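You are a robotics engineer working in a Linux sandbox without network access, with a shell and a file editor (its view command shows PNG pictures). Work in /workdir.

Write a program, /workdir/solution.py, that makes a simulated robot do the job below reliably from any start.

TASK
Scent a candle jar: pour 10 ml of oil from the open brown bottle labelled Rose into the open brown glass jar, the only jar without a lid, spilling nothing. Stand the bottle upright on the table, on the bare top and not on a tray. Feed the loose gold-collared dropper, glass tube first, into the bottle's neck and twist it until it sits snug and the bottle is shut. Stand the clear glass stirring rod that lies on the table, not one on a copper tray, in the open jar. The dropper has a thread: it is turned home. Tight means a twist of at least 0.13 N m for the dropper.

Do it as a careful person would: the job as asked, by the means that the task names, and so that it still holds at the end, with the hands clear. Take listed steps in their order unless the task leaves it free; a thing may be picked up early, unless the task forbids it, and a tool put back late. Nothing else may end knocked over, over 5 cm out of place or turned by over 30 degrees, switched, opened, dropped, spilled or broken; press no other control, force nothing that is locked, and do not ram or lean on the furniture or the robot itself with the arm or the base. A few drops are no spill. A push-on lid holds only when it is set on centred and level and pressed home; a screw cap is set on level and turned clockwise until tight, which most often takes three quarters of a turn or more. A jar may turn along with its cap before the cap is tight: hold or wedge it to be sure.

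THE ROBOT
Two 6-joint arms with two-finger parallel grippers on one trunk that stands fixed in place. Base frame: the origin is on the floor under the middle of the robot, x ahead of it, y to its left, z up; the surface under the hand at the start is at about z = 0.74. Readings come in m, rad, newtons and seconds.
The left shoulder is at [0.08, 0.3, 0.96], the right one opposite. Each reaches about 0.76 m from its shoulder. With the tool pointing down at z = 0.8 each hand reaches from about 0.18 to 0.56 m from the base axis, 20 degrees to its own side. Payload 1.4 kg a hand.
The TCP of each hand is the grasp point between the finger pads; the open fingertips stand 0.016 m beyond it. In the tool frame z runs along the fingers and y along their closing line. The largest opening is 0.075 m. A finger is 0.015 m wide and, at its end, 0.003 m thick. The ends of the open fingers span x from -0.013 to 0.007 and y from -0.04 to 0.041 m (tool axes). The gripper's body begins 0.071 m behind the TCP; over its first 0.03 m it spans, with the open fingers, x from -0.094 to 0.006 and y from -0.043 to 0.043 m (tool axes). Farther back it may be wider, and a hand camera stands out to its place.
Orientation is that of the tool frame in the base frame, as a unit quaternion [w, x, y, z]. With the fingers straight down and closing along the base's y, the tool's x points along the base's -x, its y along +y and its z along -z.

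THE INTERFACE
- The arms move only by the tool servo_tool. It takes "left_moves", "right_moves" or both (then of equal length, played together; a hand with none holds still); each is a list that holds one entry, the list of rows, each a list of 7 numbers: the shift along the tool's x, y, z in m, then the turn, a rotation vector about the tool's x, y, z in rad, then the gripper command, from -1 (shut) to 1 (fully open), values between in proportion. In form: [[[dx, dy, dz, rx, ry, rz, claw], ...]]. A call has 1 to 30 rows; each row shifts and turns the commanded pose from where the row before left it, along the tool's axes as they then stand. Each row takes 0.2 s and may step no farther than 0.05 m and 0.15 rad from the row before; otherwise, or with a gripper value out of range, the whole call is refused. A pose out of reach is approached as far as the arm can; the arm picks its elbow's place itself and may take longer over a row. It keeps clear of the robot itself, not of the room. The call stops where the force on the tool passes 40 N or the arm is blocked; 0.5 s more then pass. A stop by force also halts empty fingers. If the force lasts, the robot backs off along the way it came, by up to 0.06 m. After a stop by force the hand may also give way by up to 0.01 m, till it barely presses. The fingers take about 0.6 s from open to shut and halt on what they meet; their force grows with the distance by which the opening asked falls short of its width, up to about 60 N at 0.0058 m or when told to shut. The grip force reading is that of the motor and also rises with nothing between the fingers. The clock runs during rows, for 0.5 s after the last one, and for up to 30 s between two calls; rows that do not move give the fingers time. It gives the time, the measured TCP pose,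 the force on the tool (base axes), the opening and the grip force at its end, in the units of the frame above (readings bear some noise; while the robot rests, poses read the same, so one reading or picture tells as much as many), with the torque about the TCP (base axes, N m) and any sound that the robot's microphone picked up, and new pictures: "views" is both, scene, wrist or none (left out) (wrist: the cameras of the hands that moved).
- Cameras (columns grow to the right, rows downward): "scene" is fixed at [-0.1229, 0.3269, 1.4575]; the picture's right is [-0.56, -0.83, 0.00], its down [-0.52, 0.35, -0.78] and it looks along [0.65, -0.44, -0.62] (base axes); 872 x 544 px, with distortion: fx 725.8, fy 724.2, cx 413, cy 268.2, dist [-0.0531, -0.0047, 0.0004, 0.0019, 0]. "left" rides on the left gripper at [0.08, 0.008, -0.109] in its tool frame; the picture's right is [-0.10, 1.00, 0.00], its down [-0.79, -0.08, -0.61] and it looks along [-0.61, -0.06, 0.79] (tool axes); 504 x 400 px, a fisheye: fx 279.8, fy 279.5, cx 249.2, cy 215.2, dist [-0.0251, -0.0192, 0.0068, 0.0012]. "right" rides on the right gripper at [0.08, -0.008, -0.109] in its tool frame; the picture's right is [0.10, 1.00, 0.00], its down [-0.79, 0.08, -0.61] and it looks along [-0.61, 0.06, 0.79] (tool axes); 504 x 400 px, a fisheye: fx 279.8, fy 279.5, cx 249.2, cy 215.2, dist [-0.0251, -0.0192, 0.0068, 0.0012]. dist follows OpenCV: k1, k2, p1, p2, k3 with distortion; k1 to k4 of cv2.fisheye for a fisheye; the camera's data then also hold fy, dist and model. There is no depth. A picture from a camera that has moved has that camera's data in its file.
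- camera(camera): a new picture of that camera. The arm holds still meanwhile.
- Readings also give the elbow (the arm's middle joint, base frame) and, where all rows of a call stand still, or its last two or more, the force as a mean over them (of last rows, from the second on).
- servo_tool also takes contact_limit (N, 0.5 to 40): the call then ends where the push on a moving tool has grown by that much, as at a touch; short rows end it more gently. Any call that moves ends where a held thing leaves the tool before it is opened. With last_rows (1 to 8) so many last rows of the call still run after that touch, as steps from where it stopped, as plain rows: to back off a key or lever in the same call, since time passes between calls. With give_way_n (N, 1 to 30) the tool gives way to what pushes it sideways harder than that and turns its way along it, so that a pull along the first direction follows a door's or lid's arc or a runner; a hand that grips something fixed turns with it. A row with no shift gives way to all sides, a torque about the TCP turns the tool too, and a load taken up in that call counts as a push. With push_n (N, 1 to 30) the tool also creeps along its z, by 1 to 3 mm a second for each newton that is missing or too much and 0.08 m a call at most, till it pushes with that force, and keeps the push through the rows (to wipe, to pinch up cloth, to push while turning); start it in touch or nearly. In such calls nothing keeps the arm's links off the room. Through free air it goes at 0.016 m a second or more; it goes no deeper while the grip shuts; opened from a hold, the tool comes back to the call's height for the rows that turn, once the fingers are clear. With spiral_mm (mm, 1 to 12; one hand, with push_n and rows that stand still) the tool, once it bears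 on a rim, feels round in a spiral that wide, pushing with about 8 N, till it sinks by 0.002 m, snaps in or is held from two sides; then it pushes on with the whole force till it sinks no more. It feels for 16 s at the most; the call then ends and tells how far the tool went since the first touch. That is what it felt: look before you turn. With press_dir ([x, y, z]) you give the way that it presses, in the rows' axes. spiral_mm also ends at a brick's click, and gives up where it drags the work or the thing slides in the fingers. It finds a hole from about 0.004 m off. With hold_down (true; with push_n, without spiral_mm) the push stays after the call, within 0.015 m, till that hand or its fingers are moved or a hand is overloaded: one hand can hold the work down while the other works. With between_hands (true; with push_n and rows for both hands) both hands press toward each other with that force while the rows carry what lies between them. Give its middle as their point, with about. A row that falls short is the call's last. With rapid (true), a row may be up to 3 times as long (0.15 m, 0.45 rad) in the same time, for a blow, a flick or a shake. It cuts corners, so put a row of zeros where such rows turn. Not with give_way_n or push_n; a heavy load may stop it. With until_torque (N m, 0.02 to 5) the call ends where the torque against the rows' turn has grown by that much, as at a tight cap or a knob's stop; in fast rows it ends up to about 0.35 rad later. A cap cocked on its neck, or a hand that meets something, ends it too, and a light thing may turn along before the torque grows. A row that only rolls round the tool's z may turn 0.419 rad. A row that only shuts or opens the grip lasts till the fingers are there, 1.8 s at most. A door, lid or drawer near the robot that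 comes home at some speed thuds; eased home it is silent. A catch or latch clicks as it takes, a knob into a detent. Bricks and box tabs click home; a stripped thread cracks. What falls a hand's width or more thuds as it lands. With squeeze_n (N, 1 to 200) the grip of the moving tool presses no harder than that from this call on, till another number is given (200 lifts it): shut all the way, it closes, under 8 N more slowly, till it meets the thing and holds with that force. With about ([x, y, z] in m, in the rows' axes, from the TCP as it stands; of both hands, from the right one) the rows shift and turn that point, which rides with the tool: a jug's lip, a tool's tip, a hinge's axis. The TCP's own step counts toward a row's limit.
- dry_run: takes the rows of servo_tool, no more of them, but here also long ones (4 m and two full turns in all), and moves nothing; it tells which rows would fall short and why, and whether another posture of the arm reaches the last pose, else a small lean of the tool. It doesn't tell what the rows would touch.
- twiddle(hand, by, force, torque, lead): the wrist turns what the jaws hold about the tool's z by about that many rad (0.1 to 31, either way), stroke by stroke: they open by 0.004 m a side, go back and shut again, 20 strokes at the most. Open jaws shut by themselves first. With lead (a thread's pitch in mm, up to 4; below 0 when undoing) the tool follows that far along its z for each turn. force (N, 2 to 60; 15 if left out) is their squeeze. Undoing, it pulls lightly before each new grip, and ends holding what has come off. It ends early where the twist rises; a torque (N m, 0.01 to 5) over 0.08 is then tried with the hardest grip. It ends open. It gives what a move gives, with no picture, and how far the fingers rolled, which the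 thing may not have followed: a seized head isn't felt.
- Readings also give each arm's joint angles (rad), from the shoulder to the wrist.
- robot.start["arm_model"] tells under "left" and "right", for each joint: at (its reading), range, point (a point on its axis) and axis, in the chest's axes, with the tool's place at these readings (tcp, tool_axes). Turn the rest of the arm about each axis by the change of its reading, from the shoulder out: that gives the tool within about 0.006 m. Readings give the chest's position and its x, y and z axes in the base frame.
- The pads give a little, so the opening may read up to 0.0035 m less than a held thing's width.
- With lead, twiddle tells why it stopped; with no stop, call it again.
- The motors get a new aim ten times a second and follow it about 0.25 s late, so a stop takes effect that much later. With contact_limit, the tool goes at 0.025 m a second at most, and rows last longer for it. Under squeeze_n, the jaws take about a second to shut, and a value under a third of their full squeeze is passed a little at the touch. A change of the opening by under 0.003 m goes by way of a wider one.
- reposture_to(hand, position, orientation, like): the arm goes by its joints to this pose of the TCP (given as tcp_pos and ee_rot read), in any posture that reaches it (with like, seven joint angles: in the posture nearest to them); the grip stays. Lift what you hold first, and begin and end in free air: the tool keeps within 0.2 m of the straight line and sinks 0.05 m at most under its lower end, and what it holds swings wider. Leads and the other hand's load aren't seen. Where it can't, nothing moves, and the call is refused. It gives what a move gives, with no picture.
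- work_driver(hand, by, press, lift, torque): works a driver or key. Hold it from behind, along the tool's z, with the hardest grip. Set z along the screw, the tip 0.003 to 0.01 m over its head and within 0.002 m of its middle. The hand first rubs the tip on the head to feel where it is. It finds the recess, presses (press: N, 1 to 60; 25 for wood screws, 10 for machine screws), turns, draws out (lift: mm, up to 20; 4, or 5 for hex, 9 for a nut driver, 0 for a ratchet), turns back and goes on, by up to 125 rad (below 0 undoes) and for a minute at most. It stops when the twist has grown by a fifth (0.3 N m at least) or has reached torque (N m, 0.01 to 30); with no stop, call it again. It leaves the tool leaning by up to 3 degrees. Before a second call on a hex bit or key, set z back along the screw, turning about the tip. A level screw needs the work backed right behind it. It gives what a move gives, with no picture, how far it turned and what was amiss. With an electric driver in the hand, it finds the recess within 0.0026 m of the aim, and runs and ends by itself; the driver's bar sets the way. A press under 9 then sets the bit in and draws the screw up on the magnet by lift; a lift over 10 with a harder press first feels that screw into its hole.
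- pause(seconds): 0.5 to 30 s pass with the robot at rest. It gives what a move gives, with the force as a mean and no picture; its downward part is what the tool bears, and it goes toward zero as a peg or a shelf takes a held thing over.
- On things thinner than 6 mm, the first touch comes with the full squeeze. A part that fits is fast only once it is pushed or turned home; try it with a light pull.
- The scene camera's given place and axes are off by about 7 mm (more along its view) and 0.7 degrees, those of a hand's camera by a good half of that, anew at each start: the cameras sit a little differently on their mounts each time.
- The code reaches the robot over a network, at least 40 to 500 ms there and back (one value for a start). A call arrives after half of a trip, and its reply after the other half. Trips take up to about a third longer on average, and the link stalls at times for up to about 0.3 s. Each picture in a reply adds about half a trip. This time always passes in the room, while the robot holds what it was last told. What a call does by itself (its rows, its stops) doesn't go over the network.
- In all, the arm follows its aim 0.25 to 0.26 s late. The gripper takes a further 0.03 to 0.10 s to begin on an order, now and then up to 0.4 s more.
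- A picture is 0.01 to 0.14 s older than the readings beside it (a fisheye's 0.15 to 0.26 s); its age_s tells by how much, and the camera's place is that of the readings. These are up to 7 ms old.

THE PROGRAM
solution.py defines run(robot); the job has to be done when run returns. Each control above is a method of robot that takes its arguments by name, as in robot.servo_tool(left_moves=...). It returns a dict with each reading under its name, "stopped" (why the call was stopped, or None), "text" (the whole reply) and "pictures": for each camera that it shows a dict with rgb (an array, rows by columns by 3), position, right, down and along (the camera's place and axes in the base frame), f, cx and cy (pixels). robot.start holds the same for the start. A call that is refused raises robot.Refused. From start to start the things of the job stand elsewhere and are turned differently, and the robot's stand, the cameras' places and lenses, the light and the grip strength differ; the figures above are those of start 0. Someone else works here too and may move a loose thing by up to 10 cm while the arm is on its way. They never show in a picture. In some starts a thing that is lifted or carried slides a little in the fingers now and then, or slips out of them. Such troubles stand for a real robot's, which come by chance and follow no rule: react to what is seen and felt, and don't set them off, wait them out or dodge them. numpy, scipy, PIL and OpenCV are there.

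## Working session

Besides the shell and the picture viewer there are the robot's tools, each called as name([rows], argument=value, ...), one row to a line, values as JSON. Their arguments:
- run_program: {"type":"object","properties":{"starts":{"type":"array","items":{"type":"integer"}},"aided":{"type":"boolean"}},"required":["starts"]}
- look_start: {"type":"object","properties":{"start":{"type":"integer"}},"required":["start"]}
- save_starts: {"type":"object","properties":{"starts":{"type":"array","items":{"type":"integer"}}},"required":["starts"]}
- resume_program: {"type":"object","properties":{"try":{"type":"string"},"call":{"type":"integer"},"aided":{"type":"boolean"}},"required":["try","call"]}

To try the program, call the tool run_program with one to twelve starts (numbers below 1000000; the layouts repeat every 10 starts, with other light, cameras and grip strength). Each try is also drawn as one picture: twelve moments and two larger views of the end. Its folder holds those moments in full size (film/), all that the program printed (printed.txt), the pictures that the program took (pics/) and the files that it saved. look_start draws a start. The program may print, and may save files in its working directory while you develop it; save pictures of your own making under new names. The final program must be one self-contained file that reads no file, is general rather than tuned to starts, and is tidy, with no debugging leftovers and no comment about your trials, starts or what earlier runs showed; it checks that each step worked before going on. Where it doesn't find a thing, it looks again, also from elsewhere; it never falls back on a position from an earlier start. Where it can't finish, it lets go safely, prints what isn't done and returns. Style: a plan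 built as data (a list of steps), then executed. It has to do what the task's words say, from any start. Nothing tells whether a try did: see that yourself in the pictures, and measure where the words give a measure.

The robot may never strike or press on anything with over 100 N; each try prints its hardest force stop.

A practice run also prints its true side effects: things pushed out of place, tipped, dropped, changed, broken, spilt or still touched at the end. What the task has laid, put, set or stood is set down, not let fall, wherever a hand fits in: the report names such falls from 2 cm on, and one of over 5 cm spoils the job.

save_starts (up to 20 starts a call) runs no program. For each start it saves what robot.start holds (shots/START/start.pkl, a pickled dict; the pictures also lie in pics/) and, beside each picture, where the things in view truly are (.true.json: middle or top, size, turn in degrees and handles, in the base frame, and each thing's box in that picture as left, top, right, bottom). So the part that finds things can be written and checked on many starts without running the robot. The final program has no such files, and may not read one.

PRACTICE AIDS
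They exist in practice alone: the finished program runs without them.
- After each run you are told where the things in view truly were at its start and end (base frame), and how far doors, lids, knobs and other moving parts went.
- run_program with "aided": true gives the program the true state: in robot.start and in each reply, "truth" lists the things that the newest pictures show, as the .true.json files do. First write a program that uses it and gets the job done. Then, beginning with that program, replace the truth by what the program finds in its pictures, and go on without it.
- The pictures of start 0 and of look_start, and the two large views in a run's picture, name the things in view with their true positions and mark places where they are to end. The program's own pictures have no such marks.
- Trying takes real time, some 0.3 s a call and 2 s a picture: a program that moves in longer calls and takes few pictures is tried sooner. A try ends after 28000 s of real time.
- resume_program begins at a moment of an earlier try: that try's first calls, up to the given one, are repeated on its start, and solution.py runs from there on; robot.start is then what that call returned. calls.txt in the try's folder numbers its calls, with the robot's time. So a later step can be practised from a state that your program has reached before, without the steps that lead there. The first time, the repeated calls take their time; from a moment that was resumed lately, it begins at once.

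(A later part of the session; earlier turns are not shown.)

run_program(starts=[100,101,102,103,104,105,106,107,108,109])

```text
start 100: the program ran to its end; ended at 615 s after 335 calls; force stops 0; side effects: none; picture: runs/049_start100/film.png
truly, at the start (base frame, m): dropper bottle middle [0.465, 0.13, 0.787], turned -90.0 degrees; candle jar middle [0.548, 0.095, 0.785], turned -50.0 degrees; white table top [0.53, 0.0, 0.74], turned -90.0 degrees; glass stirring rod middle [0.32, -0.029, 0.744], turned -119.0 degrees; scent wheel chart middle [0.468, 0.358, 0.74], its own corners [[0.531, 0.421, 0.74], [0.405, 0.421, 0.74], [0.405, 0.295, 0.74], [0.531, 0.295, 0.74]], 100% lying open; scent wheel chart middle [0.475, -0.367, 0.74], its own corners [[0.413, -0.303, 0.74], [0.411, -0.429, 0.741], [0.537, -0.431, 0.74], [0.539, -0.305, 0.74]], 100% lying open; fragrance sheet middle [0.539, -0.231, 0.74], its own corners [[0.645, -0.287, 0.74], [0.644, -0.173, 0.74], [0.432, -0.175, 0.74], [0.433, -0.289, 0.74]], 100% lying open; pen middle [0.545, -0.448, 0.744], turned -4.0 degrees; fragrance sheet middle [0.51, 0.489, 0.74], its own corners [[0.617, 0.434, 0.74], [0.615, 0.548, 0.74], [0.403, 0.545, 0.74], [0.405, 0.431, 0.741]], 100% lying open; pen middle [0.553, -0.484, 0.744], turned 1.0 degrees; copper tray middle [0.533, 0.095, 0.747], turned -89.0 degrees; dropper middle [0.354, 0.06, 0.751], turned -90.0 degrees; instruction card middle [0.54, -0.09, 0.74], turned -91.0 degrees; pen middle [0.561, -0.52, 0.744], turned 6.0 degrees; wooden wick holder middle [0.529, 0.051, 0.743], turned 1.0 degrees; hold button middle [0.447, -0.004, 0.758], slid to -0.0 (shut 0.0, open 0.001)
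truly, at the end (base frame, m): dropper bottle middle [0.374, 0.234, 0.785], turned -95.0 degrees; candle jar middle [0.548, 0.095, 0.785], turned -50.0 degrees; white table top [0.53, 0.0, 0.74], turned -90.0 degrees; glass stirring rod middle [0.566, 0.088, 0.807], turned 159.0 degrees; dropper middle [0.374, 0.234, 0.801], turned -179.0 degrees; scent wheel chart middle [0.468, 0.358, 0.74], its own corners [[0.531, 0.421, 0.74], [0.405, 0.421, 0.74], [0.405, 0.295, 0.74], [0.531, 0.295, 0.74]], 100% lying open; scent wheel chart middle [0.475, -0.367, 0.74], its own corners [[0.413, -0.303, 0.74], [0.411, -0.429, 0.741], [0.537, -0.431, 0.74], [0.539, -0.305, 0.74]], 100% lying open; fragrance sheet middle [0.51, 0.489, 0.74], its own corners [[0.617, 0.434, 0.74], [0.615, 0.548, 0.74], [0.403, 0.545, 0.74], [0.405, 0.431, 0.741]], 100% lying open; pen middle [0.545, -0.448, 0.744], turned -4.0 degrees; pen middle [0.553, -0.484, 0.744], turned 1.0 degrees; pen middle [0.561, -0.52, 0.744], turned 6.0 degrees; fragrance sheet middle [0.539, -0.231, 0.74], its own corners [[0.645, -0.287, 0.74], [0.644, -0.173, 0.74], [0.432, -0.175, 0.74], [0.433, -0.289, 0.74]], 100% lying open; instruction card middle [0.525, 0.625, 0.74], turned -88.0 degrees; kitchen scale middle [0.56, -0.66, 0.749], turned -90.0 degrees; probe thermometer middle [0.521, 0.736, 0.749], turned -1.0 degrees; ink pad middle [0.679, -0.387, 0.745], turned -90.0 degrees
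truly, parts that move: hold button slides from 0 (shut) to 1 (open) mm: -0 at the start, -0 to -0 on the way, -0 at the end; ink pad's lid turns from 0 (shut) to 180 (open) degrees: 180 at the start, 180 to 180 on the way, 180 at the end; unit button slides from 0 (shut) to 1 (open) mm: -0 at the start, -0 to -0 on the way, -0 at the end; power button slides from 0 (shut) to 1 (open) mm: -0 at the start, -0 to -0 on the way, -0 at the end
The job is done.

start 101: the program ran to its end; ended at 678 s after 354 calls; force stops 0; side effects: none; picture: runs/049_start101/film.png
truly, at the start (base frame, m): dropper bottle middle [0.466, 0.192, 0.787], turned -90.0 degrees; candle jar middle [0.548, 0.195, 0.785], turned -50.0 degrees; white table top [0.53, 0.1, 0.74], turned -90.0 degrees; glass stirring rod middle [0.379, -0.063, 0.744], turned -123.0 degrees; scent wheel chart middle [0.475, -0.267, 0.74], its own corners [[0.413, -0.203, 0.74], [0.411, -0.329, 0.741], [0.537, -0.331, 0.74], [0.539, -0.205, 0.74]], 100% lying open; dropper middle [0.354, 0.16, 0.751], turned -90.0 degrees; pen middle [0.545, -0.348, 0.744], turned -4.0 degrees; copper tray middle [0.533, 0.195, 0.747], turned -89.0 degrees; pen middle [0.553, -0.384, 0.744], turned 1.0 degrees; scent wheel chart middle [0.468, 0.458, 0.74], its own corners [[0.531, 0.521, 0.74], [0.405, 0.521, 0.74], [0.405, 0.395, 0.74], [0.531, 0.395, 0.74]], 100% lying open; unit button middle [0.447, 0.106, 0.758], slid to -0.0 (shut 0.0, open 0.001); power button middle [0.437, 0.101, 0.758], slid to -0.0 (shut 0.0, open 0.001); wooden wick holder middle [0.529, 0.151, 0.743], turned 1.0 degrees; pen middle [0.561, -0.42, 0.744], turned 6.0 degrees; hold button middle [0.447, 0.096, 0.758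], slid to -0.0 (shut 0.0, open 0.001); probe thermometer middle [0.532, 0.104, 0.749], turned 2.0 degrees
truly, at the end (base frame, m): dropper bottle middle [0.374, 0.257, 0.785], turned -99.0 degrees; candle jar middle [0.55, 0.195, 0.785], turned -50.0 degrees; white table top [0.53, 0.1, 0.74], turned -90.0 degrees; glass stirring rod middle [0.568, 0.198, 0.807], turned -172.0 degrees; dropper middle [0.374, 0.257, 0.801], turned 138.0 degrees; scent wheel chart middle [0.468, 0.458, 0.74], its own corners [[0.531, 0.521, 0.74], [0.405, 0.521, 0.74], [0.405, 0.395, 0.74], [0.531, 0.395, 0.74]], 100% lying open; scent wheel chart middle [0.475, -0.267, 0.74], its own corners [[0.413, -0.203, 0.74], [0.411, -0.329, 0.741], [0.537, -0.331, 0.74], [0.539, -0.205, 0.74]], 100% lying open; pen middle [0.553, -0.384, 0.744], turned 1.0 degrees; pen middle [0.545, -0.348, 0.744], turned -4.0 degrees; pen middle [0.561, -0.42, 0.744], turned 6.0 degrees; fragrance sheet middle [0.51, 0.589, 0.74], its own corners [[0.617, 0.534, 0.74], [0.615, 0.648, 0.74], [0.403, 0.645, 0.74], [0.405, 0.531, 0.741]], 100% lying open; kitchen scale middle [0.56, -0.56, 0.749], turned -90.0 degrees; copper tray middle [0.533, 0.195, 0.747], turned -89.0 degrees; unit button middle [0.447, 0.106, 0.758], slid to -0.0 (shut 0.0, open 0.001); power button middle [0.437, 0.101, 0.758], slid to -0.0 (shut 0.0, open 0.001); hold button middle [0.447, 0.096, 0.758], slid to -0.0 (shut 0.0, open 0.001)
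truly, parts that move: unit button slides from 0 (shut) to 1 (open) mm: -0 at the start, -0 to -0 on the way, -0 at the end; power button slides from 0 (shut) to 1 (open) mm: -0 at the start, -0 to -0 on the way, -0 at the end; hold button slides from 0 (shut) to 1 (open) mm: -0 at the start, -0 to -0 on the way, -0 at the end
The job is done.

start 102: the program ran to its end; ended at 759 s after 412 calls; force stops 0; side effects: none; picture: runs/049_start102/film.png
truly, at the start (base frame, m): dropper bottle middle [0.515, 0.23, 0.787], turned -90.0 degrees; candle jar middle [0.598, 0.195, 0.785], turned -50.0 degrees; white table top [0.58, 0.1, 0.74], turned -90.0 degrees; glass stirring rod middle [0.372, -0.031, 0.744], turned -111.0 degrees; dropper middle [0.404, 0.16, 0.751], turned -90.0 degrees; scent wheel chart middle [0.525, -0.267, 0.74], its own corners [[0.463, -0.203, 0.74], [0.461, -0.329, 0.741], [0.587, -0.331, 0.74], [0.589, -0.205, 0.74]], 100% lying open; pen middle [0.595, -0.348, 0.744], turned -4.0 degrees; scent wheel chart middle [0.518, 0.458, 0.74], its own corners [[0.581, 0.521, 0.74], [0.455, 0.521, 0.74], [0.455, 0.395, 0.74], [0.581, 0.395, 0.74]], 100% lying open; unit button middle [0.497, 0.106, 0.758], slid to -0.0 (shut 0.0, open 0.001); power button middle [0.487, 0.101, 0.758], slid to -0.0 (shut 0.0, open 0.001); copper tray middle [0.583, 0.195, 0.747], turned -89.0 degrees; hold button middle [0.497, 0.096, 0.758], slid to -0.0 (shut 0.0, open 0.001); pen middle [0.603, -0.384, 0.744], turned 1.0 degrees; probe thermometer middle [0.582, 0.104, 0.749], turned 2.0 degrees; wooden wick holder middle [0.579, 0.151, 0.743], turned 1.0 degrees; pen middle [0.611, -0.42, 0.744], turned 6.0 degrees
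truly, at the end (base frame, m): dropper bottle middle [0.329, 0.254, 0.785], turned -100.0 degrees; candle jar middle [0.599, 0.196, 0.785], turned -50.0 degrees; white table top [0.58, 0.1, 0.74], turned -90.0 degrees; glass stirring rod middle [0.617, 0.196, 0.807], turned 168.0 degrees; dropper middle [0.329, 0.254, 0.801], turned -174.0 degrees; scent wheel chart middle [0.518, 0.458, 0.74], its own corners [[0.581, 0.521, 0.74], [0.455, 0.521, 0.74], [0.455, 0.395, 0.74], [0.581, 0.395, 0.74]], 100% lying open; scent wheel chart middle [0.525, -0.267, 0.74], its own corners [[0.463, -0.203, 0.74], [0.461, -0.329, 0.741], [0.587, -0.331, 0.74], [0.589, -0.205, 0.74]], 100% lying open; kitchen scale tare button middle [0.524, -0.615, 0.759], slid to -0.0 (shut 0.0, open 0.002); pen middle [0.595, -0.348, 0.744], turned -4.0 degrees; pen middle [0.603, -0.384, 0.744], turned 1.0 degrees; pen middle [0.611, -0.42, 0.744], turned 6.0 degrees; fragrance sheet middle [0.56, 0.589, 0.74], its own corners [[0.667, 0.534, 0.74], [0.665, 0.648, 0.74], [0.453, 0.645, 0.74], [0.455, 0.531, 0.741]], 100% lying open; kitchen scale middle [0.61, -0.56, 0.749], turned -90.0 degrees; copper tray middle [0.582, 0.195, 0.747], turned -89.0 degrees; power button middle [0.487, 0.101, 0.758], slid to -0.0 (shut 0.0, open 0.001); unit button middle [0.497, 0.106, 0.758], slid to -0.0 (shut 0.0, open 0.001)
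truly, parts that move: unit button slides from 0 (shut) to 1 (open) mm: -0 at the start, -0 to -0 on the way, -0 at the end; power button slides from 0 (shut) to 1 (open) mm: -0 at the start, -0 to -0 on the way, -0 at the end; hold button slides from 0 (shut) to 1 (open) mm: -0 at the start, -0 to -0 on the way, -0 at the end; kitchen scale tare button slides from 0 (shut) to 2 (open) mm: -0 at the start, -0 to -0 on the way, -0 at the end
While trying to pour 10 ml of oil into the jar: the bottle has slipped out of the fingers.
The job is done.

start 103: the program ran to its end; ended at 689 s after 365 calls; force stops 0; side effects: none; picture: runs/049_start103/film.png
truly, at the start (base frame, m): dropper bottle middle [0.518, 0.032, 0.787], turned -64.0 degrees; candle jar middle [0.598, 0.045, 0.785], turned -50.0 degrees; white table top [0.58, -0.05, 0.74], turned -90.0 degrees; glass stirring rod middle [0.402, -0.117, 0.744], turned 79.0 degrees; scent wheel chart middle [0.518, 0.308, 0.74], its own corners [[0.581, 0.371, 0.74], [0.455, 0.371, 0.74], [0.455, 0.245, 0.74], [0.581, 0.245, 0.74]], 100% lying open; scent wheel chart middle [0.525, -0.417, 0.74], its own corners [[0.463, -0.353, 0.74], [0.461, -0.479, 0.741], [0.587, -0.481, 0.74], [0.589, -0.355, 0.74]], 100% lying open; fragrance sheet middle [0.589, -0.281, 0.74], its own corners [[0.695, -0.337, 0.74], [0.694, -0.223, 0.74], [0.482, -0.225, 0.74], [0.483, -0.339, 0.74]], 100% lying open; fragrance sheet middle [0.56, 0.439, 0.74], its own corners [[0.667, 0.384, 0.74], [0.665, 0.498, 0.74], [0.453, 0.495, 0.74], [0.455, 0.381, 0.741]], 100% lying open; instruction card middle [0.59, -0.14, 0.74], turned -91.0 degrees; hold button middle [0.497, -0.054, 0.758], slid to -0.0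 (shut 0.0, open 0.001); power button middle [0.487, -0.049, 0.758], slid to -0.0 (shut 0.0, open 0.001); unit button middle [0.497, -0.044, 0.758], slid to -0.0 (shut 0.0, open 0.001); pen middle [0.595, -0.498, 0.744], turned -4.0 degrees; probe thermometer middle [0.582, -0.046, 0.749], turned 2.0 degrees; dropper middle [0.404, 0.01, 0.751], turned -90.0 degrees; pen middle [0.603, -0.534, 0.744], turned 1.0 degrees
truly, at the end (base frame, m): dropper bottle middle [0.366, 0.189, 0.785], turned -98.0 degrees; candle jar middle [0.598, 0.045, 0.785], turned -50.0 degrees; white table top [0.58, -0.05, 0.74], turned -90.0 degrees; glass stirring rod middle [0.614, 0.055, 0.807], turned 33.0 degrees; dropper middle [0.366, 0.189, 0.801], turned 179.0 degrees; scent wheel chart middle [0.525, -0.417, 0.74], its own corners [[0.463, -0.353, 0.74], [0.461, -0.479, 0.741], [0.587, -0.481, 0.74], [0.589, -0.355, 0.74]], 100% lying open; scent wheel chart middle [0.518, 0.308, 0.74], its own corners [[0.581, 0.371, 0.74], [0.455, 0.371, 0.74], [0.455, 0.245, 0.74], [0.581, 0.245, 0.74]], 100% lying open; fragrance sheet middle [0.56, 0.439, 0.74], its own corners [[0.667, 0.384, 0.74], [0.665, 0.498, 0.74], [0.453, 0.495, 0.74], [0.455, 0.381, 0.741]], 100% lying open; pen middle [0.595, -0.498, 0.744], turned -4.0 degrees; instruction card middle [0.575, 0.575, 0.74], turned -88.0 degrees; pen middle [0.603, -0.534, 0.744], turned 1.0 degrees; fragrance sheet middle [0.589, -0.281, 0.74], its own corners [[0.695, -0.337, 0.74], [0.694, -0.223, 0.74], [0.482, -0.225, 0.74], [0.483, -0.339, 0.74]], 100% lying open; pen middle [0.611, -0.57, 0.744], turned 6.0 degrees; probe thermometer middle [0.571, 0.686, 0.749], turned -1.0 degrees; glass stirring rod middle [0.562,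 0.729, 0.748], turned -2.0 degrees; wooden wick holder middle [0.568, 0.728, 0.743], turned -2.0 degrees
truly, parts that move: hold button slides from 0 (shut) to 1 (open) mm: -0 at the start, -0 to -0 on the way, -0 at the end; power button slides from 0 (shut) to 1 (open) mm: -0 at the start, -0 to -0 on the way, -0 at the end; unit button slides from 0 (shut) to 1 (open) mm: -0 at the start, -0 to -0 on the way, -0 at the end
The job is done.

start 104: the program ran to its end; ended at 596 s after 340 calls; force stops 0; side effects: none; picture: runs/049_start104/film.png
truly, at the start (base frame, m): dropper bottle middle [0.465, 0.13, 0.787], turned -90.0 degrees; candle jar middle [0.548, 0.095, 0.785], turned -50.0 degrees; white table top [0.53, 0.0, 0.74], turned -90.0 degrees; glass stirring rod middle [0.374, -0.172, 0.744], turned -115.0 degrees; scent wheel chart middle [0.468, 0.358, 0.74], its own corners [[0.531, 0.421, 0.74], [0.405, 0.421, 0.74], [0.405, 0.295, 0.74], [0.531, 0.295, 0.74]], 100% lying open; scent wheel chart middle [0.475, -0.367, 0.74], its own corners [[0.413, -0.303, 0.74], [0.411, -0.429, 0.741], [0.537, -0.431, 0.74], [0.539, -0.305, 0.74]], 100% lying open; fragrance sheet middle [0.539, -0.231, 0.74], its own corners [[0.645, -0.287, 0.74], [0.644, -0.173, 0.74], [0.432, -0.175, 0.74], [0.433, -0.289, 0.74]], 100% lying open; pen middle [0.545, -0.448, 0.744], turned -4.0 degrees; fragrance sheet middle [0.51, 0.489, 0.74], its own corners [[0.617, 0.434, 0.74], [0.615, 0.548, 0.74], [0.403, 0.545, 0.74], [0.405, 0.431, 0.741]], 100% lying open; pen middle [0.553, -0.484, 0.744], turned 1.0 degrees; dropper middle [0.354, 0.06, 0.751], turned -90.0 degrees; copper tray middle [0.533, 0.095, 0.747], turned -89.0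 degrees; instruction card middle [0.54, -0.09, 0.74], turned -91.0 degrees; pen middle [0.561, -0.52, 0.744], turned 6.0 degrees; wooden wick holder middle [0.529, 0.051, 0.743], turned 1.0 degrees; hold button middle [0.447, -0.004, 0.758], slid to -0.0 (shut 0.0, open 0.001)
truly, at the end (base frame, m): dropper bottle middle [0.394, 0.217, 0.785], turned -97.0 degrees; candle jar middle [0.548, 0.095, 0.785], turned -50.0 degrees; white table top [0.53, 0.0, 0.74], turned -90.0 degrees; glass stirring rod middle [0.564, 0.106, 0.808], turned -141.0 degrees; dropper middle [0.394, 0.217, 0.801], turned 134.0 degrees; scent wheel chart middle [0.468, 0.358, 0.74], its own corners [[0.531, 0.421, 0.74], [0.405, 0.421, 0.74], [0.405, 0.295, 0.74], [0.531, 0.295, 0.74]], 100% lying open; scent wheel chart middle [0.475, -0.367, 0.74], its own corners [[0.413, -0.303, 0.74], [0.411, -0.429, 0.741], [0.537, -0.431, 0.74], [0.539, -0.305, 0.74]], 100% lying open; fragrance sheet middle [0.51, 0.489, 0.74], its own corners [[0.617, 0.434, 0.74], [0.615, 0.548, 0.74], [0.403, 0.545, 0.74], [0.405, 0.431, 0.741]], 100% lying open; pen middle [0.545, -0.448, 0.744], turned -4.0 degrees; pen middle [0.553, -0.484, 0.744], turned 1.0 degrees; pen middle [0.561, -0.52, 0.744], turned 6.0 degrees; fragrance sheet middle [0.539, -0.231, 0.74], its own corners [[0.645, -0.287, 0.74], [0.644, -0.173, 0.74], [0.432, -0.175, 0.74], [0.433, -0.289, 0.74]], 100% lying open; instruction card middle [0.525, 0.625, 0.74], turned -88.0 degrees; kitchen scale tare button middle [0.474, -0.715, 0.759], slid to -0.0 (shut 0.0, open 0.002); kitchen scale middle [0.56, -0.66, 0.749], turned -90.0 degrees; ink pad middle [0.679, -0.387, 0.745], turned -90.0 degrees
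truly, parts that move: hold button slides from 0 (shut) to 1 (open) mm: -0 at the start, -0 to -0 on the way, -0 at the end; ink pad's lid turns from 0 (shut) to 180 (open) degrees: 180 at the start, 180 to 180 on the way, 180 at the end; unit button slides from 0 (shut) to 1 (open) mm: -0 at the start, -0 to -0 on the way, -0 at the end; power button slides from 0 (shut) to 1 (open) mm: -0 at the start, -0 to -0 on the way, -0 at the end; kitchen scale tare button slides from 0 (shut) to 2 (open) mm: -0 at the start, -0 to -0 on the way, -0 at the end
The job is done.

start 105: the program ran to its end; ended at 748 s after 377 calls; force stops 0; side effects: none; picture: runs/049_start105/film.png
truly, at the start (base frame, m): dropper bottle middle [0.467, 0.117, 0.787], turned 78.0 degrees; candle jar middle [0.548, 0.095, 0.785], turned -50.0 degrees; white table top [0.53, 0.0, 0.74], turned -90.0 degrees; glass stirring rod middle [0.307, -0.096, 0.744], turned 90.0 degrees; scent wheel chart middle [0.468, 0.358, 0.74], its own corners [[0.531, 0.421, 0.74], [0.405, 0.421, 0.74], [0.405, 0.295, 0.74], [0.531, 0.295, 0.74]], 100% lying open; scent wheel chart middle [0.475, -0.367, 0.74], its own corners [[0.413, -0.303, 0.74], [0.411, -0.429, 0.741], [0.537, -0.431, 0.74], [0.539, -0.305, 0.74]], 100% lying open; fragrance sheet middle [0.539, -0.231, 0.74], its own corners [[0.645, -0.287, 0.74], [0.644, -0.173, 0.74], [0.432, -0.175, 0.74], [0.433, -0.289, 0.74]], 100% lying open; pen middle [0.545, -0.448, 0.744], turned -4.0 degrees; fragrance sheet middle [0.51, 0.489, 0.74], its own corners [[0.617, 0.434, 0.74], [0.615, 0.548, 0.74], [0.403, 0.545, 0.74], [0.405, 0.431, 0.741]], 100% lying open; pen middle [0.553, -0.484, 0.744], turned 1.0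 degrees; dropper middle [0.354, 0.06, 0.751], turned -90.0 degrees; copper tray middle [0.533, 0.095, 0.747], turned -89.0 degrees; instruction card middle [0.54, -0.09, 0.74], turned -91.0 degrees; pen middle [0.561, -0.52, 0.744], turned 6.0 degrees; wooden wick holder middle [0.529, 0.051, 0.743], turned 1.0 degrees; unit button middle [0.447, 0.006, 0.758], slid to -0.0 (shut 0.0, open 0.001)
truly, at the end (base frame, m): dropper bottle middle [0.401, 0.228, 0.785], turned 72.0 degrees; candle jar middle [0.547, 0.094, 0.785], turned -51.0 degrees; white table top [0.53, 0.0, 0.74], turned -90.0 degrees; glass stirring rod middle [0.564, 0.103, 0.807], turned 40.0 degrees; dropper middle [0.401, 0.228, 0.801], turned -175.0 degrees; scent wheel chart middle [0.475, -0.367, 0.74], its own corners [[0.413, -0.303, 0.74], [0.411, -0.429, 0.741], [0.537, -0.431, 0.74], [0.539, -0.305, 0.74]], 100% lying open; scent wheel chart middle [0.468, 0.358, 0.74], its own corners [[0.531, 0.421, 0.74], [0.405, 0.421, 0.74], [0.405, 0.295, 0.74], [0.531, 0.295, 0.74]], 100% lying open; fragrance sheet middle [0.51, 0.489, 0.74], its own corners [[0.617, 0.434, 0.74], [0.615, 0.548, 0.74], [0.403, 0.545, 0.74], [0.405, 0.431, 0.741]], 100% lying open; pen middle [0.545, -0.448, 0.744], turned -4.0 degrees; pen middle [0.553, -0.484, 0.744], turned 1.0 degrees; pen middle [0.561, -0.52, 0.744], turned 6.0 degrees; fragrance sheet middle [0.539, -0.231, 0.74], its own corners [[0.645, -0.287, 0.74], [0.644, -0.173, 0.74], [0.432, -0.175, 0.74], [0.433, -0.289, 0.74]], 100% lying open; instruction card middle [0.525, 0.625, 0.74], turned -88.0 degrees; kitchen scale tare button middle [0.474, -0.715, 0.759], slid to -0.0 (shut 0.0, open 0.002); kitchen scale middle [0.56, -0.66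, 0.749], turned -90.0 degrees; probe thermometer middle [0.521, 0.736, 0.749], turned -1.0 degrees
truly, parts that move: unit button slides from 0 (shut) to 1 (open) mm: -0 at the start, -0 to -0 on the way, -0 at the end; ink pad's lid turns from 0 (shut) to 180 (open) degrees: 180 at the start, 180 to 180 on the way, 180 at the end; hold button slides from 0 (shut) to 1 (open) mm: -0 at the start, -0 to -0 on the way, -0 at the end; power button slides from 0 (shut) to 1 (open) mm: -0 at the start, -0 to -0 on the way, -0 at the end; kitchen scale tare button slides from 0 (shut) to 2 (open) mm: -0 at the start, -0 to -0 on the way, -0 at the end
While trying to stand the rod in the jar: the rod is not where it was.
The job is done.

start 106: the program ran to its end; ended at 625 s after 328 calls; force stops 0; side effects: none; picture: runs/049_start106/film.png
truly, at the start (base frame, m): dropper bottle middle [0.465, 0.13, 0.787], turned -90.0 degrees; candle jar middle [0.548, 0.095, 0.785], turned -50.0 degrees; white table top [0.53, 0.0, 0.74], turned -90.0 degrees; glass stirring rod middle [0.271, -0.198, 0.744], turned 156.0 degrees; scent wheel chart middle [0.468, 0.358, 0.74], its own corners [[0.531, 0.421, 0.74], [0.405, 0.421, 0.74], [0.405, 0.295, 0.74], [0.531, 0.295, 0.74]], 100% lying open; scent wheel chart middle [0.475, -0.367, 0.74], its own corners [[0.413, -0.303, 0.74], [0.411, -0.429, 0.741], [0.537, -0.431, 0.74], [0.539, -0.305, 0.74]], 100% lying open; fragrance sheet middle [0.539, -0.231, 0.74], its own corners [[0.645, -0.287, 0.74], [0.644, -0.173, 0.74], [0.432, -0.175, 0.74], [0.433, -0.289, 0.74]], 100% lying open; pen middle [0.545, -0.448, 0.744], turned -4.0 degrees; fragrance sheet middle [0.51, 0.489, 0.74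], its own corners [[0.617, 0.434, 0.74], [0.615, 0.548, 0.74], [0.403, 0.545, 0.74], [0.405, 0.431, 0.741]], 100% lying open; pen middle [0.553, -0.484, 0.744], turned 1.0 degrees; dropper middle [0.354, 0.06, 0.751], turned -90.0 degrees; copper tray middle [0.533, 0.095, 0.747], turned -89.0 degrees; instruction card middle [0.54, -0.09, 0.74], turned -91.0 degrees; pen middle [0.561, -0.52, 0.744], turned 6.0 degrees; wooden wick holder middle [0.529, 0.051, 0.743], turned 1.0 degrees; unit button middle [0.447, 0.006, 0.758], slid to -0.0 (shut 0.0, open 0.001)
truly, at the end (base frame, m): dropper bottle middle [0.385, 0.234, 0.785], turned -92.0 degrees; candle jar middle [0.548, 0.095, 0.785], turned -50.0 degrees; white table top [0.53, 0.0, 0.74], turned -90.0 degrees; glass stirring rod middle [0.562, 0.108, 0.807], turned -145.0 degrees; dropper middle [0.385, 0.234, 0.801], turned 177.0 degrees; scent wheel chart middle [0.468, 0.358, 0.74], its own corners [[0.531, 0.421, 0.74], [0.405, 0.421, 0.74], [0.405, 0.295, 0.74], [0.531, 0.295, 0.74]], 100% lying open; scent wheel chart middle [0.475, -0.367, 0.74], its own corners [[0.413, -0.303, 0.74], [0.411, -0.429, 0.741], [0.537, -0.431, 0.74], [0.539, -0.305, 0.74]], 100% lying open; fragrance sheet middle [0.51, 0.489, 0.74], its own corners [[0.617, 0.434, 0.74], [0.615, 0.548, 0.74], [0.403, 0.545, 0.74], [0.405, 0.431, 0.741]], 100% lying open; pen middle [0.545, -0.448, 0.744], turned -4.0 degrees; pen middle [0.553, -0.484, 0.744], turned 1.0 degrees; pen middle [0.561, -0.52, 0.744], turned 6.0 degrees; instruction card middle [0.525, 0.625, 0.74], turned -88.0 degrees; fragrance sheet middle [0.539, -0.231, 0.74], its own corners [[0.645, -0.287, 0.74], [0.644, -0.173, 0.74], [0.432, -0.175, 0.74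], [0.433, -0.289, 0.74]], 100% lying open; kitchen scale tare button middle [0.474, -0.715, 0.759], slid to -0.0 (shut 0.0, open 0.002); kitchen scale middle [0.56, -0.66, 0.749], turned -90.0 degrees; probe thermometer middle [0.521, 0.736, 0.749], turned -1.0 degrees
truly, parts that move: unit button slides from 0 (shut) to 1 (open) mm: -0 at the start, -0 to -0 on the way, -0 at the end; ink pad's lid turns from 0 (shut) to 180 (open) degrees: 180 at the start, 180 to 180 on the way, 180 at the end; power button slides from 0 (shut) to 1 (open) mm: -0 at the start, -0 to -0 on the way, -0 at the end; hold button slides from 0 (shut) to 1 (open) mm: -0 at the start, -0 to -0 on the way, -0 at the end; kitchen scale tare button slides from 0 (shut) to 2 (open) mm: -0 at the start, -0 to -0 on the way, -0 at the end
The job is done.

start 107: the program ran to its end; ended at 815 s after 415 calls; force stops 0; side effects: none; picture: runs/049_start107/film.png
truly, at the start (base frame, m): dropper bottle middle [0.466, 0.103, 0.787], turned -71.0 degrees; candle jar middle [0.548, 0.095, 0.785], turned -50.0 degrees; white table top [0.53, 0.0, 0.74], turned -90.0 degrees; glass stirring rod middle [0.354, -0.055, 0.744], turned -58.0 degrees; scent wheel chart middle [0.468, 0.358, 0.74], its own corners [[0.531, 0.421, 0.74], [0.405, 0.421, 0.74], [0.405, 0.295, 0.74], [0.531, 0.295, 0.74]], 100% lying open; scent wheel chart middle [0.475, -0.367, 0.74], its own corners [[0.413, -0.303, 0.74], [0.411, -0.429, 0.741], [0.537, -0.431, 0.74], [0.539, -0.305, 0.74]], 100% lying open; fragrance sheet middle [0.539, -0.231, 0.74], its own corners [[0.645, -0.287, 0.74], [0.644, -0.173, 0.74], [0.432, -0.175, 0.74], [0.433, -0.289, 0.74]], 100% lying open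; pen middle [0.545, -0.448, 0.744], turned -4.0 degrees; fragrance sheet middle [0.51, 0.489, 0.74], its own corners [[0.617, 0.434, 0.74], [0.615, 0.548, 0.74], [0.403, 0.545, 0.74], [0.405, 0.431, 0.741]], 100% lying open; pen middle [0.553, -0.484, 0.744], turned 1.0 degrees; dropper middle [0.354, 0.06, 0.751], turned -90.0 degrees; copper tray middle [0.533, 0.095, 0.747], turned -89.0 degrees; instruction card middle [0.54, -0.09, 0.74], turned -91.0 degrees; pen middle [0.561, -0.52, 0.744], turned 6.0 degrees; wooden wick holder middle [0.529, 0.051, 0.743], turned 1.0 degrees; unit button middle [0.447, 0.006, 0.758], slid to -0.0 (shut 0.0, open 0.001)
truly, at the end (base frame, m): dropper bottle middle [0.371, 0.241, 0.785], turned -73.0 degrees; candle jar middle [0.548, 0.095, 0.785], turned -50.0 degrees; white table top [0.53, 0.0, 0.74], turned -90.0 degrees; glass stirring rod middle [0.561, 0.109, 0.807], turned -142.0 degrees; dropper middle [0.371, 0.241, 0.801], turned 175.0 degrees; scent wheel chart middle [0.468, 0.358, 0.74], its own corners [[0.531, 0.421, 0.74], [0.405, 0.421, 0.74], [0.405, 0.295, 0.74], [0.531, 0.295, 0.74]], 100% lying open; scent wheel chart middle [0.475, -0.367, 0.74], its own corners [[0.413, -0.303, 0.74], [0.411, -0.429, 0.741], [0.537, -0.431, 0.74], [0.539, -0.305, 0.74]], 100% lying open; fragrance sheet middle [0.51, 0.489, 0.74], its own corners [[0.617, 0.434, 0.74], [0.615, 0.548, 0.74], [0.403, 0.545, 0.74], [0.405, 0.431, 0.741]], 100% lying open; pen middle [0.545, -0.448, 0.744], turned -4.0 degrees; pen middle [0.553, -0.484, 0.744], turned 1.0 degrees; pen middle [0.561, -0.52, 0.744], turned 6.0 degrees; instruction card middle [0.525, 0.625, 0.74], turned -88.0 degrees; fragrance sheet middle [0.539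, -0.231, 0.74], its own corners [[0.645, -0.287, 0.74], [0.644, -0.173, 0.74], [0.432, -0.175, 0.74], [0.433, -0.289, 0.74]], 100% lying open; kitchen scale tare button middle [0.474, -0.715, 0.759], slid to -0.0 (shut 0.0, open 0.002); kitchen scale middle [0.56, -0.66, 0.749], turned -90.0 degrees; ink pad middle [0.679, -0.387, 0.745], turned -90.0 degrees
truly, parts that move: unit button slides from 0 (shut) to 1 (open) mm: -0 at the start, -0 to -0 on the way, -0 at the end; ink pad's lid turns from 0 (shut) to 180 (open) degrees: 180 at the start, 180 to 180 on the way, 180 at the end; hold button slides from 0 (shut) to 1 (open) mm: -0 at the start, -0 to -0 on the way, -0 at the end; power button slides from 0 (shut) to 1 (open) mm: -0 at the start, -0 to -0 on the way, -0 at the end; kitchen scale tare button slides from 0 (shut) to 2 (open) mm: -0 at the start, -0 to -0 on the way, -0 at the end
While trying to pour 10 ml of oil into the jar: the bottle has slid in the fingers.
While trying to stand the rod in the jar: the rod has slipped out of the fingers.
The job is done.

start 108: the program ran to its end; ended at 598 s after 311 calls; force stops 0; side effects: none; picture: runs/049_start108/film.png
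truly, at the start (base frame, m): dropper bottle middle [0.47, 0.07, 0.787], turned -20.0 degrees; candle jar middle [0.548, 0.045, 0.785], turned -50.0 degrees; white table top [0.53, -0.05, 0.74], turned -90.0 degrees; glass stirring rod middle [0.321, -0.087, 0.744], turned -99.0 degrees; scent wheel chart middle [0.468, 0.308, 0.74], its own corners [[0.531, 0.371, 0.74], [0.405, 0.371, 0.74], [0.405, 0.245, 0.74], [0.531, 0.245, 0.74]], 100% lying open; scent wheel chart middle [0.475, -0.417, 0.74], its own corners [[0.413, -0.353, 0.74], [0.411, -0.479, 0.741], [0.537, -0.481, 0.74], [0.539, -0.355, 0.74]], 100% lying open; fragrance sheet middle [0.539, -0.281, 0.74], its own corners [[0.645, -0.337, 0.74], [0.644, -0.223, 0.74], [0.432, -0.225, 0.74], [0.433, -0.339, 0.74]], 100% lying open; fragrance sheet middle [0.51, 0.439, 0.74], its own corners [[0.617, 0.384, 0.74], [0.615, 0.498, 0.74], [0.403, 0.495, 0.74], [0.405, 0.381, 0.741]], 100% lying open; instruction card middle [0.54, -0.14, 0.74], turned -91.0 degrees; pen middle [0.545, -0.498, 0.744], turned -4.0 degrees; hold button middle [0.447, -0.054, 0.758], slid to -0.0 (shut 0.0, open 0.001); power button middle [0.437, -0.049, 0.758], slid to -0.0 (shut 0.0, open 0.001); unit button middle [0.447, -0.044, 0.758], slid to -0.0 (shut 0.0, open 0.001); probe thermometer middle [0.532, -0.046, 0.749], turned 2.0 degrees; pen middle [0.553, -0.534, 0.744], turned 1.0 degrees; copper tray middle [0.533, 0.045, 0.747], turned -89.0 degrees
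truly, at the end (base frame, m): dropper bottle middle [0.348, 0.117, 0.785], turned -41.0 degrees; candle jar middle [0.548, 0.045, 0.785], turned -50.0 degrees; white table top [0.53, -0.05, 0.74], turned -90.0 degrees; glass stirring rod middle [0.563, 0.058, 0.808], turned -146.0 degrees; scent wheel chart middle [0.475, -0.417, 0.74], its own corners [[0.413, -0.353, 0.74], [0.411, -0.479, 0.741], [0.537, -0.481, 0.74], [0.539, -0.355, 0.74]], 100% lying open; scent wheel chart middle [0.468, 0.308, 0.74], its own corners [[0.531, 0.371, 0.74], [0.405, 0.371, 0.74], [0.405, 0.245, 0.74], [0.531, 0.245, 0.74]], 100% lying open; fragrance sheet middle [0.51, 0.439, 0.74], its own corners [[0.617, 0.384, 0.74], [0.615, 0.498, 0.74], [0.403, 0.495, 0.74], [0.405, 0.381, 0.741]], 100% lying open; pen middle [0.545, -0.498, 0.744], turned -4.0 degrees; dropper middle [0.348, 0.117, 0.801], turned -175.0 degrees; pen middle [0.553, -0.534, 0.744], turned 1.0 degrees; instruction card middle [0.525, 0.575, 0.74], turned -88.0 degrees; fragrance sheet middle [0.539, -0.281, 0.74], its own corners [[0.645, -0.337, 0.74], [0.644, -0.223, 0.74], [0.432, -0.225, 0.74], [0.433, -0.339, 0.74]], 100% lying open; pen middle [0.561, -0.57, 0.744], turned 6.0 degrees; instruction card middle [0.54, -0.14, 0.74], turned -91.0 degrees; ink pad middle [0.679, -0.437, 0.745], turned -90.0 degrees; kitchen scale tare button middle [0.474, -0.765, 0.759], slid to -0.0 (shut 0.0, open 0.002)
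truly, parts that move: hold button slides from 0 (shut) to 1 (open) mm: -0 at the start, -0 to -0 on the way, -0 at the end; power button slides from 0 (shut) to 1 (open) mm: -0 at the start, -0 to -0 on the way, -0 at the end; unit button slides from 0 (shut) to 1 (open) mm: -0 at the start, -0 to -0 on the way, -0 at the end; kitchen scale tare button slides from 0 (shut) to 2 (open) mm: -0 at the start, -0 to -0 on the way, -0 at the end
The job is done.

start 109: the program ran to its end; ended at 666 s after 327 calls; force stops 0; side effects: none; picture: runs/049_start109/film.png
truly, at the start (base frame, m): dropper bottle middle [0.465, 0.13, 0.787], turned -90.0 degrees; candle jar middle [0.548, 0.095, 0.785], turned -50.0 degrees; white table top [0.53, 0.0, 0.74], turned -90.0 degrees; glass stirring rod middle [0.328, -0.023, 0.744], turned 149.0 degrees; scent wheel chart middle [0.468, 0.358, 0.74], its own corners [[0.531, 0.421, 0.74], [0.405, 0.421, 0.74], [0.405, 0.295, 0.74], [0.531, 0.295, 0.74]], 100% lying open; scent wheel chart middle [0.475, -0.367, 0.74], its own corners [[0.413, -0.303, 0.74], [0.411, -0.429, 0.741], [0.537, -0.431, 0.74], [0.539, -0.305, 0.74]], 100% lying open; fragrance sheet middle [0.539, -0.231, 0.74], its own corners [[0.645, -0.287, 0.74], [0.644, -0.173, 0.74], [0.432, -0.175, 0.74], [0.433, -0.289, 0.74]], 100% lying open; pen middle [0.545, -0.448, 0.744], turned -4.0 degrees; fragrance sheet middle [0.51, 0.489, 0.74], its own corners [[0.617, 0.434, 0.74], [0.615, 0.548, 0.74], [0.403, 0.545, 0.74], [0.405, 0.431, 0.741]], 100% lying open; pen middle [0.553, -0.484, 0.744], turned 1.0 degrees; dropper middle [0.354, 0.06, 0.751], turned -90.0 degrees; copper tray middle [0.533, 0.095, 0.747], turned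 -89.0 degrees; instruction card middle [0.54, -0.09, 0.74], turned -91.0 degrees; pen middle [0.561, -0.52, 0.744], turned 6.0 degrees; wooden wick holder middle [0.529, 0.051, 0.743], turned 1.0 degrees; unit button middle [0.447, 0.006, 0.758], slid to -0.0 (shut 0.0, open 0.001)
truly, at the end (base frame, m): dropper bottle middle [0.391, 0.237, 0.785], turned -92.0 degrees; candle jar middle [0.548, 0.095, 0.785], turned -50.0 degrees; white table top [0.53, 0.0, 0.74], turned -90.0 degrees; glass stirring rod middle [0.562, 0.108, 0.807], turned -143.0 degrees; dropper middle [0.391, 0.237, 0.801], turned 176.0 degrees; scent wheel chart middle [0.468, 0.358, 0.74], its own corners [[0.531, 0.421, 0.74], [0.405, 0.421, 0.74], [0.405, 0.295, 0.74], [0.531, 0.295, 0.74]], 100% lying open; scent wheel chart middle [0.475, -0.367, 0.74], its own corners [[0.413, -0.303, 0.74], [0.411, -0.429, 0.741], [0.537, -0.431, 0.74], [0.539, -0.305, 0.74]], 100% lying open; fragrance sheet middle [0.51, 0.489, 0.74], its own corners [[0.617, 0.434, 0.74], [0.615, 0.548, 0.74], [0.403, 0.545, 0.74], [0.405, 0.431, 0.741]], 100% lying open; pen middle [0.545, -0.448, 0.744], turned -4.0 degrees; pen middle [0.553, -0.484, 0.744], turned 1.0 degrees; pen middle [0.561, -0.52, 0.744], turned 6.0 degrees; fragrance sheet middle [0.539, -0.231, 0.74], its own corners [[0.645, -0.287, 0.74], [0.644, -0.173, 0.74], [0.432, -0.175, 0.74], [0.433, -0.289, 0.74]], 100% lying open; instruction card middle [0.525, 0.625, 0.74], turned -88.0 degrees; kitchen scale tare button middle [0.474, -0.715, 0.759], slid to -0.0 (shut 0.0, open 0.002); kitchen scale middle [0.56, -0.66, 0.749], turned -90.0 degrees; probe thermometer middle [0.521, 0.736, 0.749], turned -1.0 degrees
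truly, parts that move: unit button slides from 0 (shut) to 1 (open) mm: -0 at the start, -0 to -0 on the way, -0 at the end; ink pad's lid turns from 0 (shut) to 180 (open) degrees: 180 at the start, 180 to 180 on the way, 180 at the end; hold button slides from 0 (shut) to 1 (open) mm: -0 at the start, -0 to -0 on the way, -0 at the end; power button slides from 0 (shut) to 1 (open) mm: -0 at the start, -0 to -0 on the way, -0 at the end; kitchen scale tare button slides from 0 (shut) to 2 (open) mm: -0 at the start, -0 to -0 on the way, -0 at the end
The job is done.
```

View /workdir/runs/049_start102/film.png

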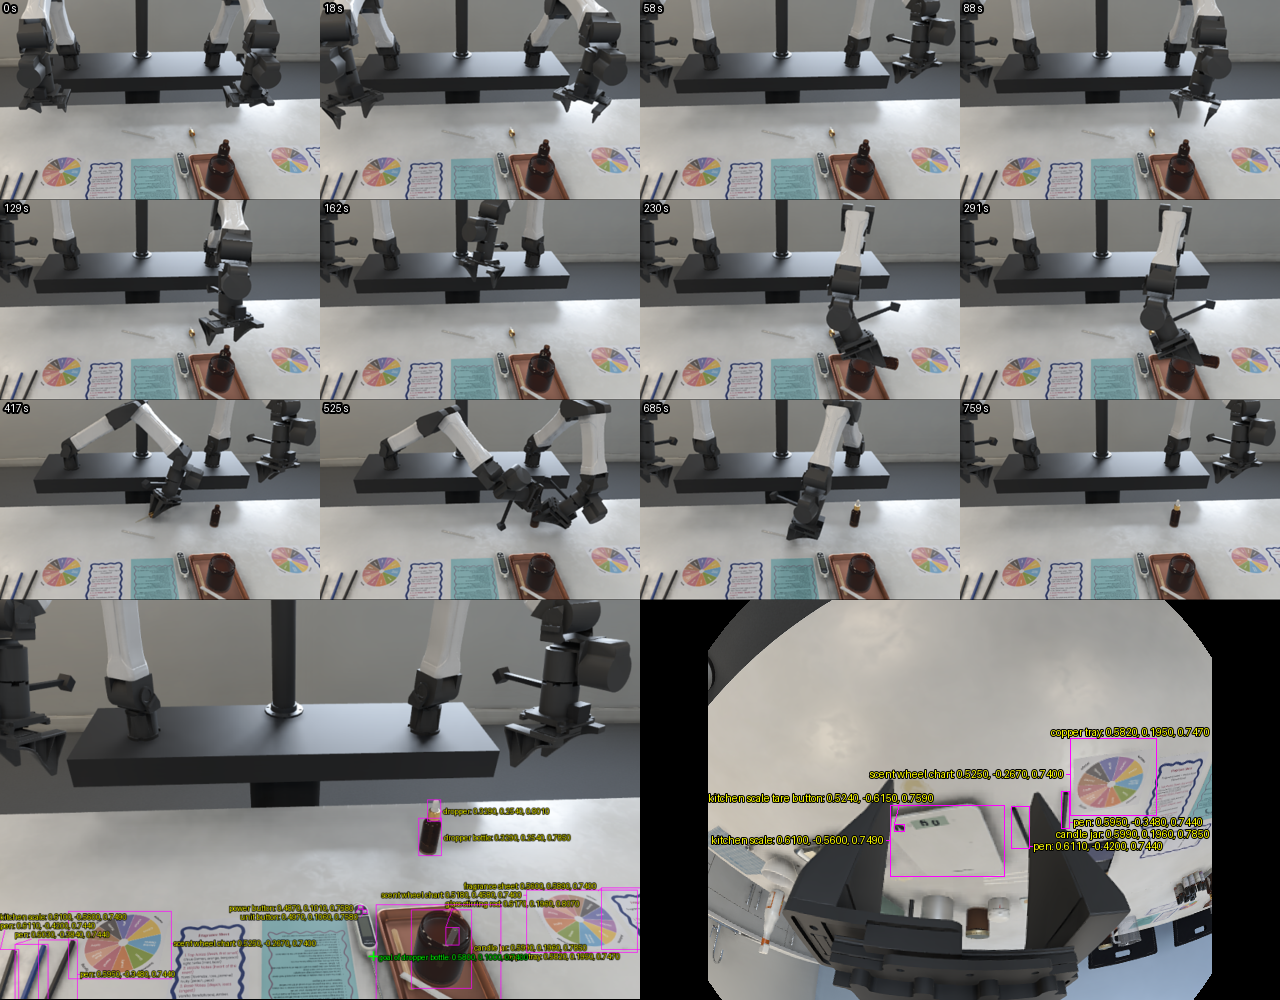

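```bash
cd /workdir/runs/049_start102; awk '{printf "%s:%s:%s ", $1, $2, substr($4,1,3)}' calls.txt | cut -c1-3600; echo; ls pics | grep png | tr '\n' ' '
```

```text
1:0.1:cam 2:0.2:cam 3:0.3:cam 4:2.5:ser 5:3.6:pau 6:3.7:cam 7:3.8:cam 8:6.9:ser 9:8.1:pau 10:8.1:cam 11:8.2:cam 12:11.7:ser 13:12.8:pau 14:12.9:cam 15:13.0:cam 16:17.0:ser 17:18.2:pau 18:18.3:cam 19:18.4:cam 20:22.5:ser 21:23.7:pau 22:23.7:cam 23:23.8:cam 24:27.6:ser 25:28.8:pau 26:28.9:cam 27:29.0:cam 28:37.1:ser 29:39.9:ser 30:41.1:pau 31:41.1:cam 32:45.1:ser 33:46.3:pau 34:46.4:cam 35:50.1:ser 36:51.3:pau 37:51.3:cam 38:57.6:ser 39:62.8:ser 40:63.9:pau 41:64.0:cam 42:68.0:ser 43:69.2:pau 44:69.2:cam 45:72.9:ser 46:74.1:pau 47:74.1:cam 48:88.2:ser 49:89.3:pau 50:89.4:cam 51:92.1:ser 52:93.3:pau 53:93.3:cam 54:98.2:ser 55:99.4:pau 56:99.5:cam 57:102.4:ser 58:103.5:ser 59:104.7:ser 60:105.9:pau 61:106.0:cam 62:107.5:ser 63:109.9:ser 64:111.0:pau 65:111.1:cam 66:114.3:ser 67:115.1:rep 68:116.7:pau 69:121.3:ser 70:124.7:ser 71:125.8:pau 72:125.9:cam 73:128.6:ser 74:129.8:pau 75:129.9:cam 76:133.6:ser 77:136.7:ser 78:137.8:pau 79:137.9:cam 80:140.6:ser 81:142.0:pau 82:142.1:cam 83:145.8:ser 84:146.9:pau 85:147.0:cam 86:149.9:ser 87:151.1:pau 88:151.1:cam 89:153.8:ser 90:155.0:pau 91:155.1:cam 92:157.3:ser 93:158.4:pau 94:158.5:cam 95:161.2:ser 96:162.4:pau 97:162.4:cam 98:166.9:ser 99:168.1:pau 100:168.1:cam 101:171.1:ser 102:172.2:pau 103:172.3:cam 104:177.0:ser 105:178.2:pau 106:178.2:cam 107:181.1:ser 108:182.3:ser 109:183.5:ser 110:184.7:pau 111:184.7:cam 112:186.3:ser 113:188.7:ser 114:189.9:pau 115:189.9:cam 116:193.1:ser 117:196.0:ser 118:197.2:ser 119:198.4:ser 120:199.5:pau 121:199.6:cam 122:204.3:ser 123:205.4:pau 124:205.5:cam 125:209.5:ser 126:213.8:ser 127:214.9:ser 128:216.1:ser 129:217.3:ser 130:218.5:ser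 131:219.6:pau 132:219.7:cam 133:224.4:ser 134:225.5:pau 135:225.6:cam 136:229.7:ser 137:233.9:ser 138:235.2:ser 139:236.4:ser 140:237.6:ser 141:238.8:ser 142:239.9:pau 143:240.0:cam 144:244.6:ser 145:245.8:pau 146:245.8:cam 147:249.8:ser 148:254.1:ser 149:255.2:ser 150:256.4:ser 151:257.6:ser 152:258.8:ser 153:260.0:pau 154:260.0:cam 155:264.7:ser 156:265.9:pau 157:266.0:cam 158:270.0:ser 159:274.3:ser 160:275.5:ser 161:276.8:ser 162:278.0:ser 163:279.1:ser 164:280.3:pau 165:280.4:cam 166:285.1:ser 167:286.3:pau 168:286.4:cam 169:290.5:ser 170:294.8:ser 171:295.9:ser 172:297.1:ser 173:298.3:ser 174:299.5:pau 175:299.5:cam 176:305.8:ser 177:308.0:ser 178:309.2:pau 179:309.3:cam 180:311.1:ser 181:312.4:ser 182:313.6:ser 183:314.7:ser 184:315.9:ser 185:317.3:ser 186:318.7:ser 187:321.1:ser 188:322.2:pau 189:322.3:cam 190:326.1:ser 191:331.9:ser 192:333.0:pau 193:333.1:cam 194:335.9:ser 195:337.1:pau 196:337.1:cam 197:343.8:ser 198:347.6:ser 199:348.8:pau 200:348.9:cam 201:351.4:ser 202:352.8:ser 203:353.9:ser 204:355.1:ser 205:356.3:ser 206:357.5:pau 207:357.6:cam 208:359.3:ser 209:361.7:ser 210:368.8:ser 211:370.6:ser 212:371.8:ser 213:373.0:ser 214:374.1:ser 215:375.3:ser 216:376.6:ser 217:378.2:ser 218:379.6:ser 219:382.0:ser 220:387.6:ser 221:393.4:ser 222:394.5:pau 223:394.6:cam 224:397.3:ser 225:398.5:pau 226:398.5:cam 227:402.5:ser 228:403.6:pau 229:403.7:cam 230:406.3:ser 231:407.4:ser 232:408.6:ser 233:409.8:ser 234:411.0:ser 235:412.1:pau 236:412.2:cam 237:413.9:ser 238:416.5:ser 239:419.1:ser 240:424.3:ser 241:427.9:ser 242:429.0:pau 243:429.1:cam 244:429.2:cam 245:432.1:ser 246:433.3:ser 247:434.5:ser 248:435.7:ser 249:436.9:ser 250:438.1:ser 251:439.3:ser 252:440.5:ser 253:441.7:ser 254:442.9:ser 255:444.0:pau 256:444.1:cam 257:444.2:cam 258:446.5:ser 259:447.7:ser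 260:448.9:ser 261:450.1:ser 262:451.2:ser 263:452.4:pau 264:452.5:cam 265:452.6:cam 266:455.7:ser 267:456.9:ser 268:458.1:pau 269:458.1:cam 270:458.3

000_left.png 000_right.png 000_scene.png 001_scene.png 002_left.png 003_right.png 006_left.png 007_right.png 011_left.png 012_right.png 016_left.png 017_right.png 021_left.png 022_right.png 026_left.png 027_right.png 031_left.png 032_right.png 037_right.png 041_right.png 045_right.png 051_left.png 055_left.png 059_left.png 063_left.png 067_left.png 071_left.png 077_left.png 082_left.png 090_left.png 094_left.png 099_left.png 102_left.png 106_left.png 109_left.png 113_left.png 116_left.png 120_left.png 123_left.png 127_left.png 130_left.png 136_left.png 140_left.png 147_left.png 151_left.png 160_left.png 163_left.png 172_left.png 176_left.png 185_left.png 188_left.png 197_left.png 200_left.png 208_left.png 213_left.png 224_left.png 228_right.png 231_right.png 236_left.png 243_left.png 261_right.png 264_right.png 267_right.png 274_right.png 282_right.png 283_left.png 296_right.png 297_left.png 304_right.png 305_left.png 309_right.png 310_left.png 333_right.png 407_right.png 411_right.png 414_right.png 419_left.png 424_left.png 432_right.png 433_left.png 436_right.png 447_right.png 457_left.png 460_left.png 
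```

```bash
cd /workdir/runs/049_start102/pics; python3 -c "
import cv2,numpy as np
ims=[cv2.imread(f'{k:03d}_left.png')[::-1,::-1].copy() for k in (71,90,94,99,102,106,109,127,130,136,140,147)]
for im,k in zip(ims,(71,90,94,99,102,106,109,127,130,136,140,147)): cv2.putText(im,str(k),(5,20),0,0.7,(0,255,255),2)
cv2.imwrite('/tmp/m0.png',np.vstack([np.hstack(ims[i:i+4]) for i in (0,4,8)]))"
```

```text
(no output)
```

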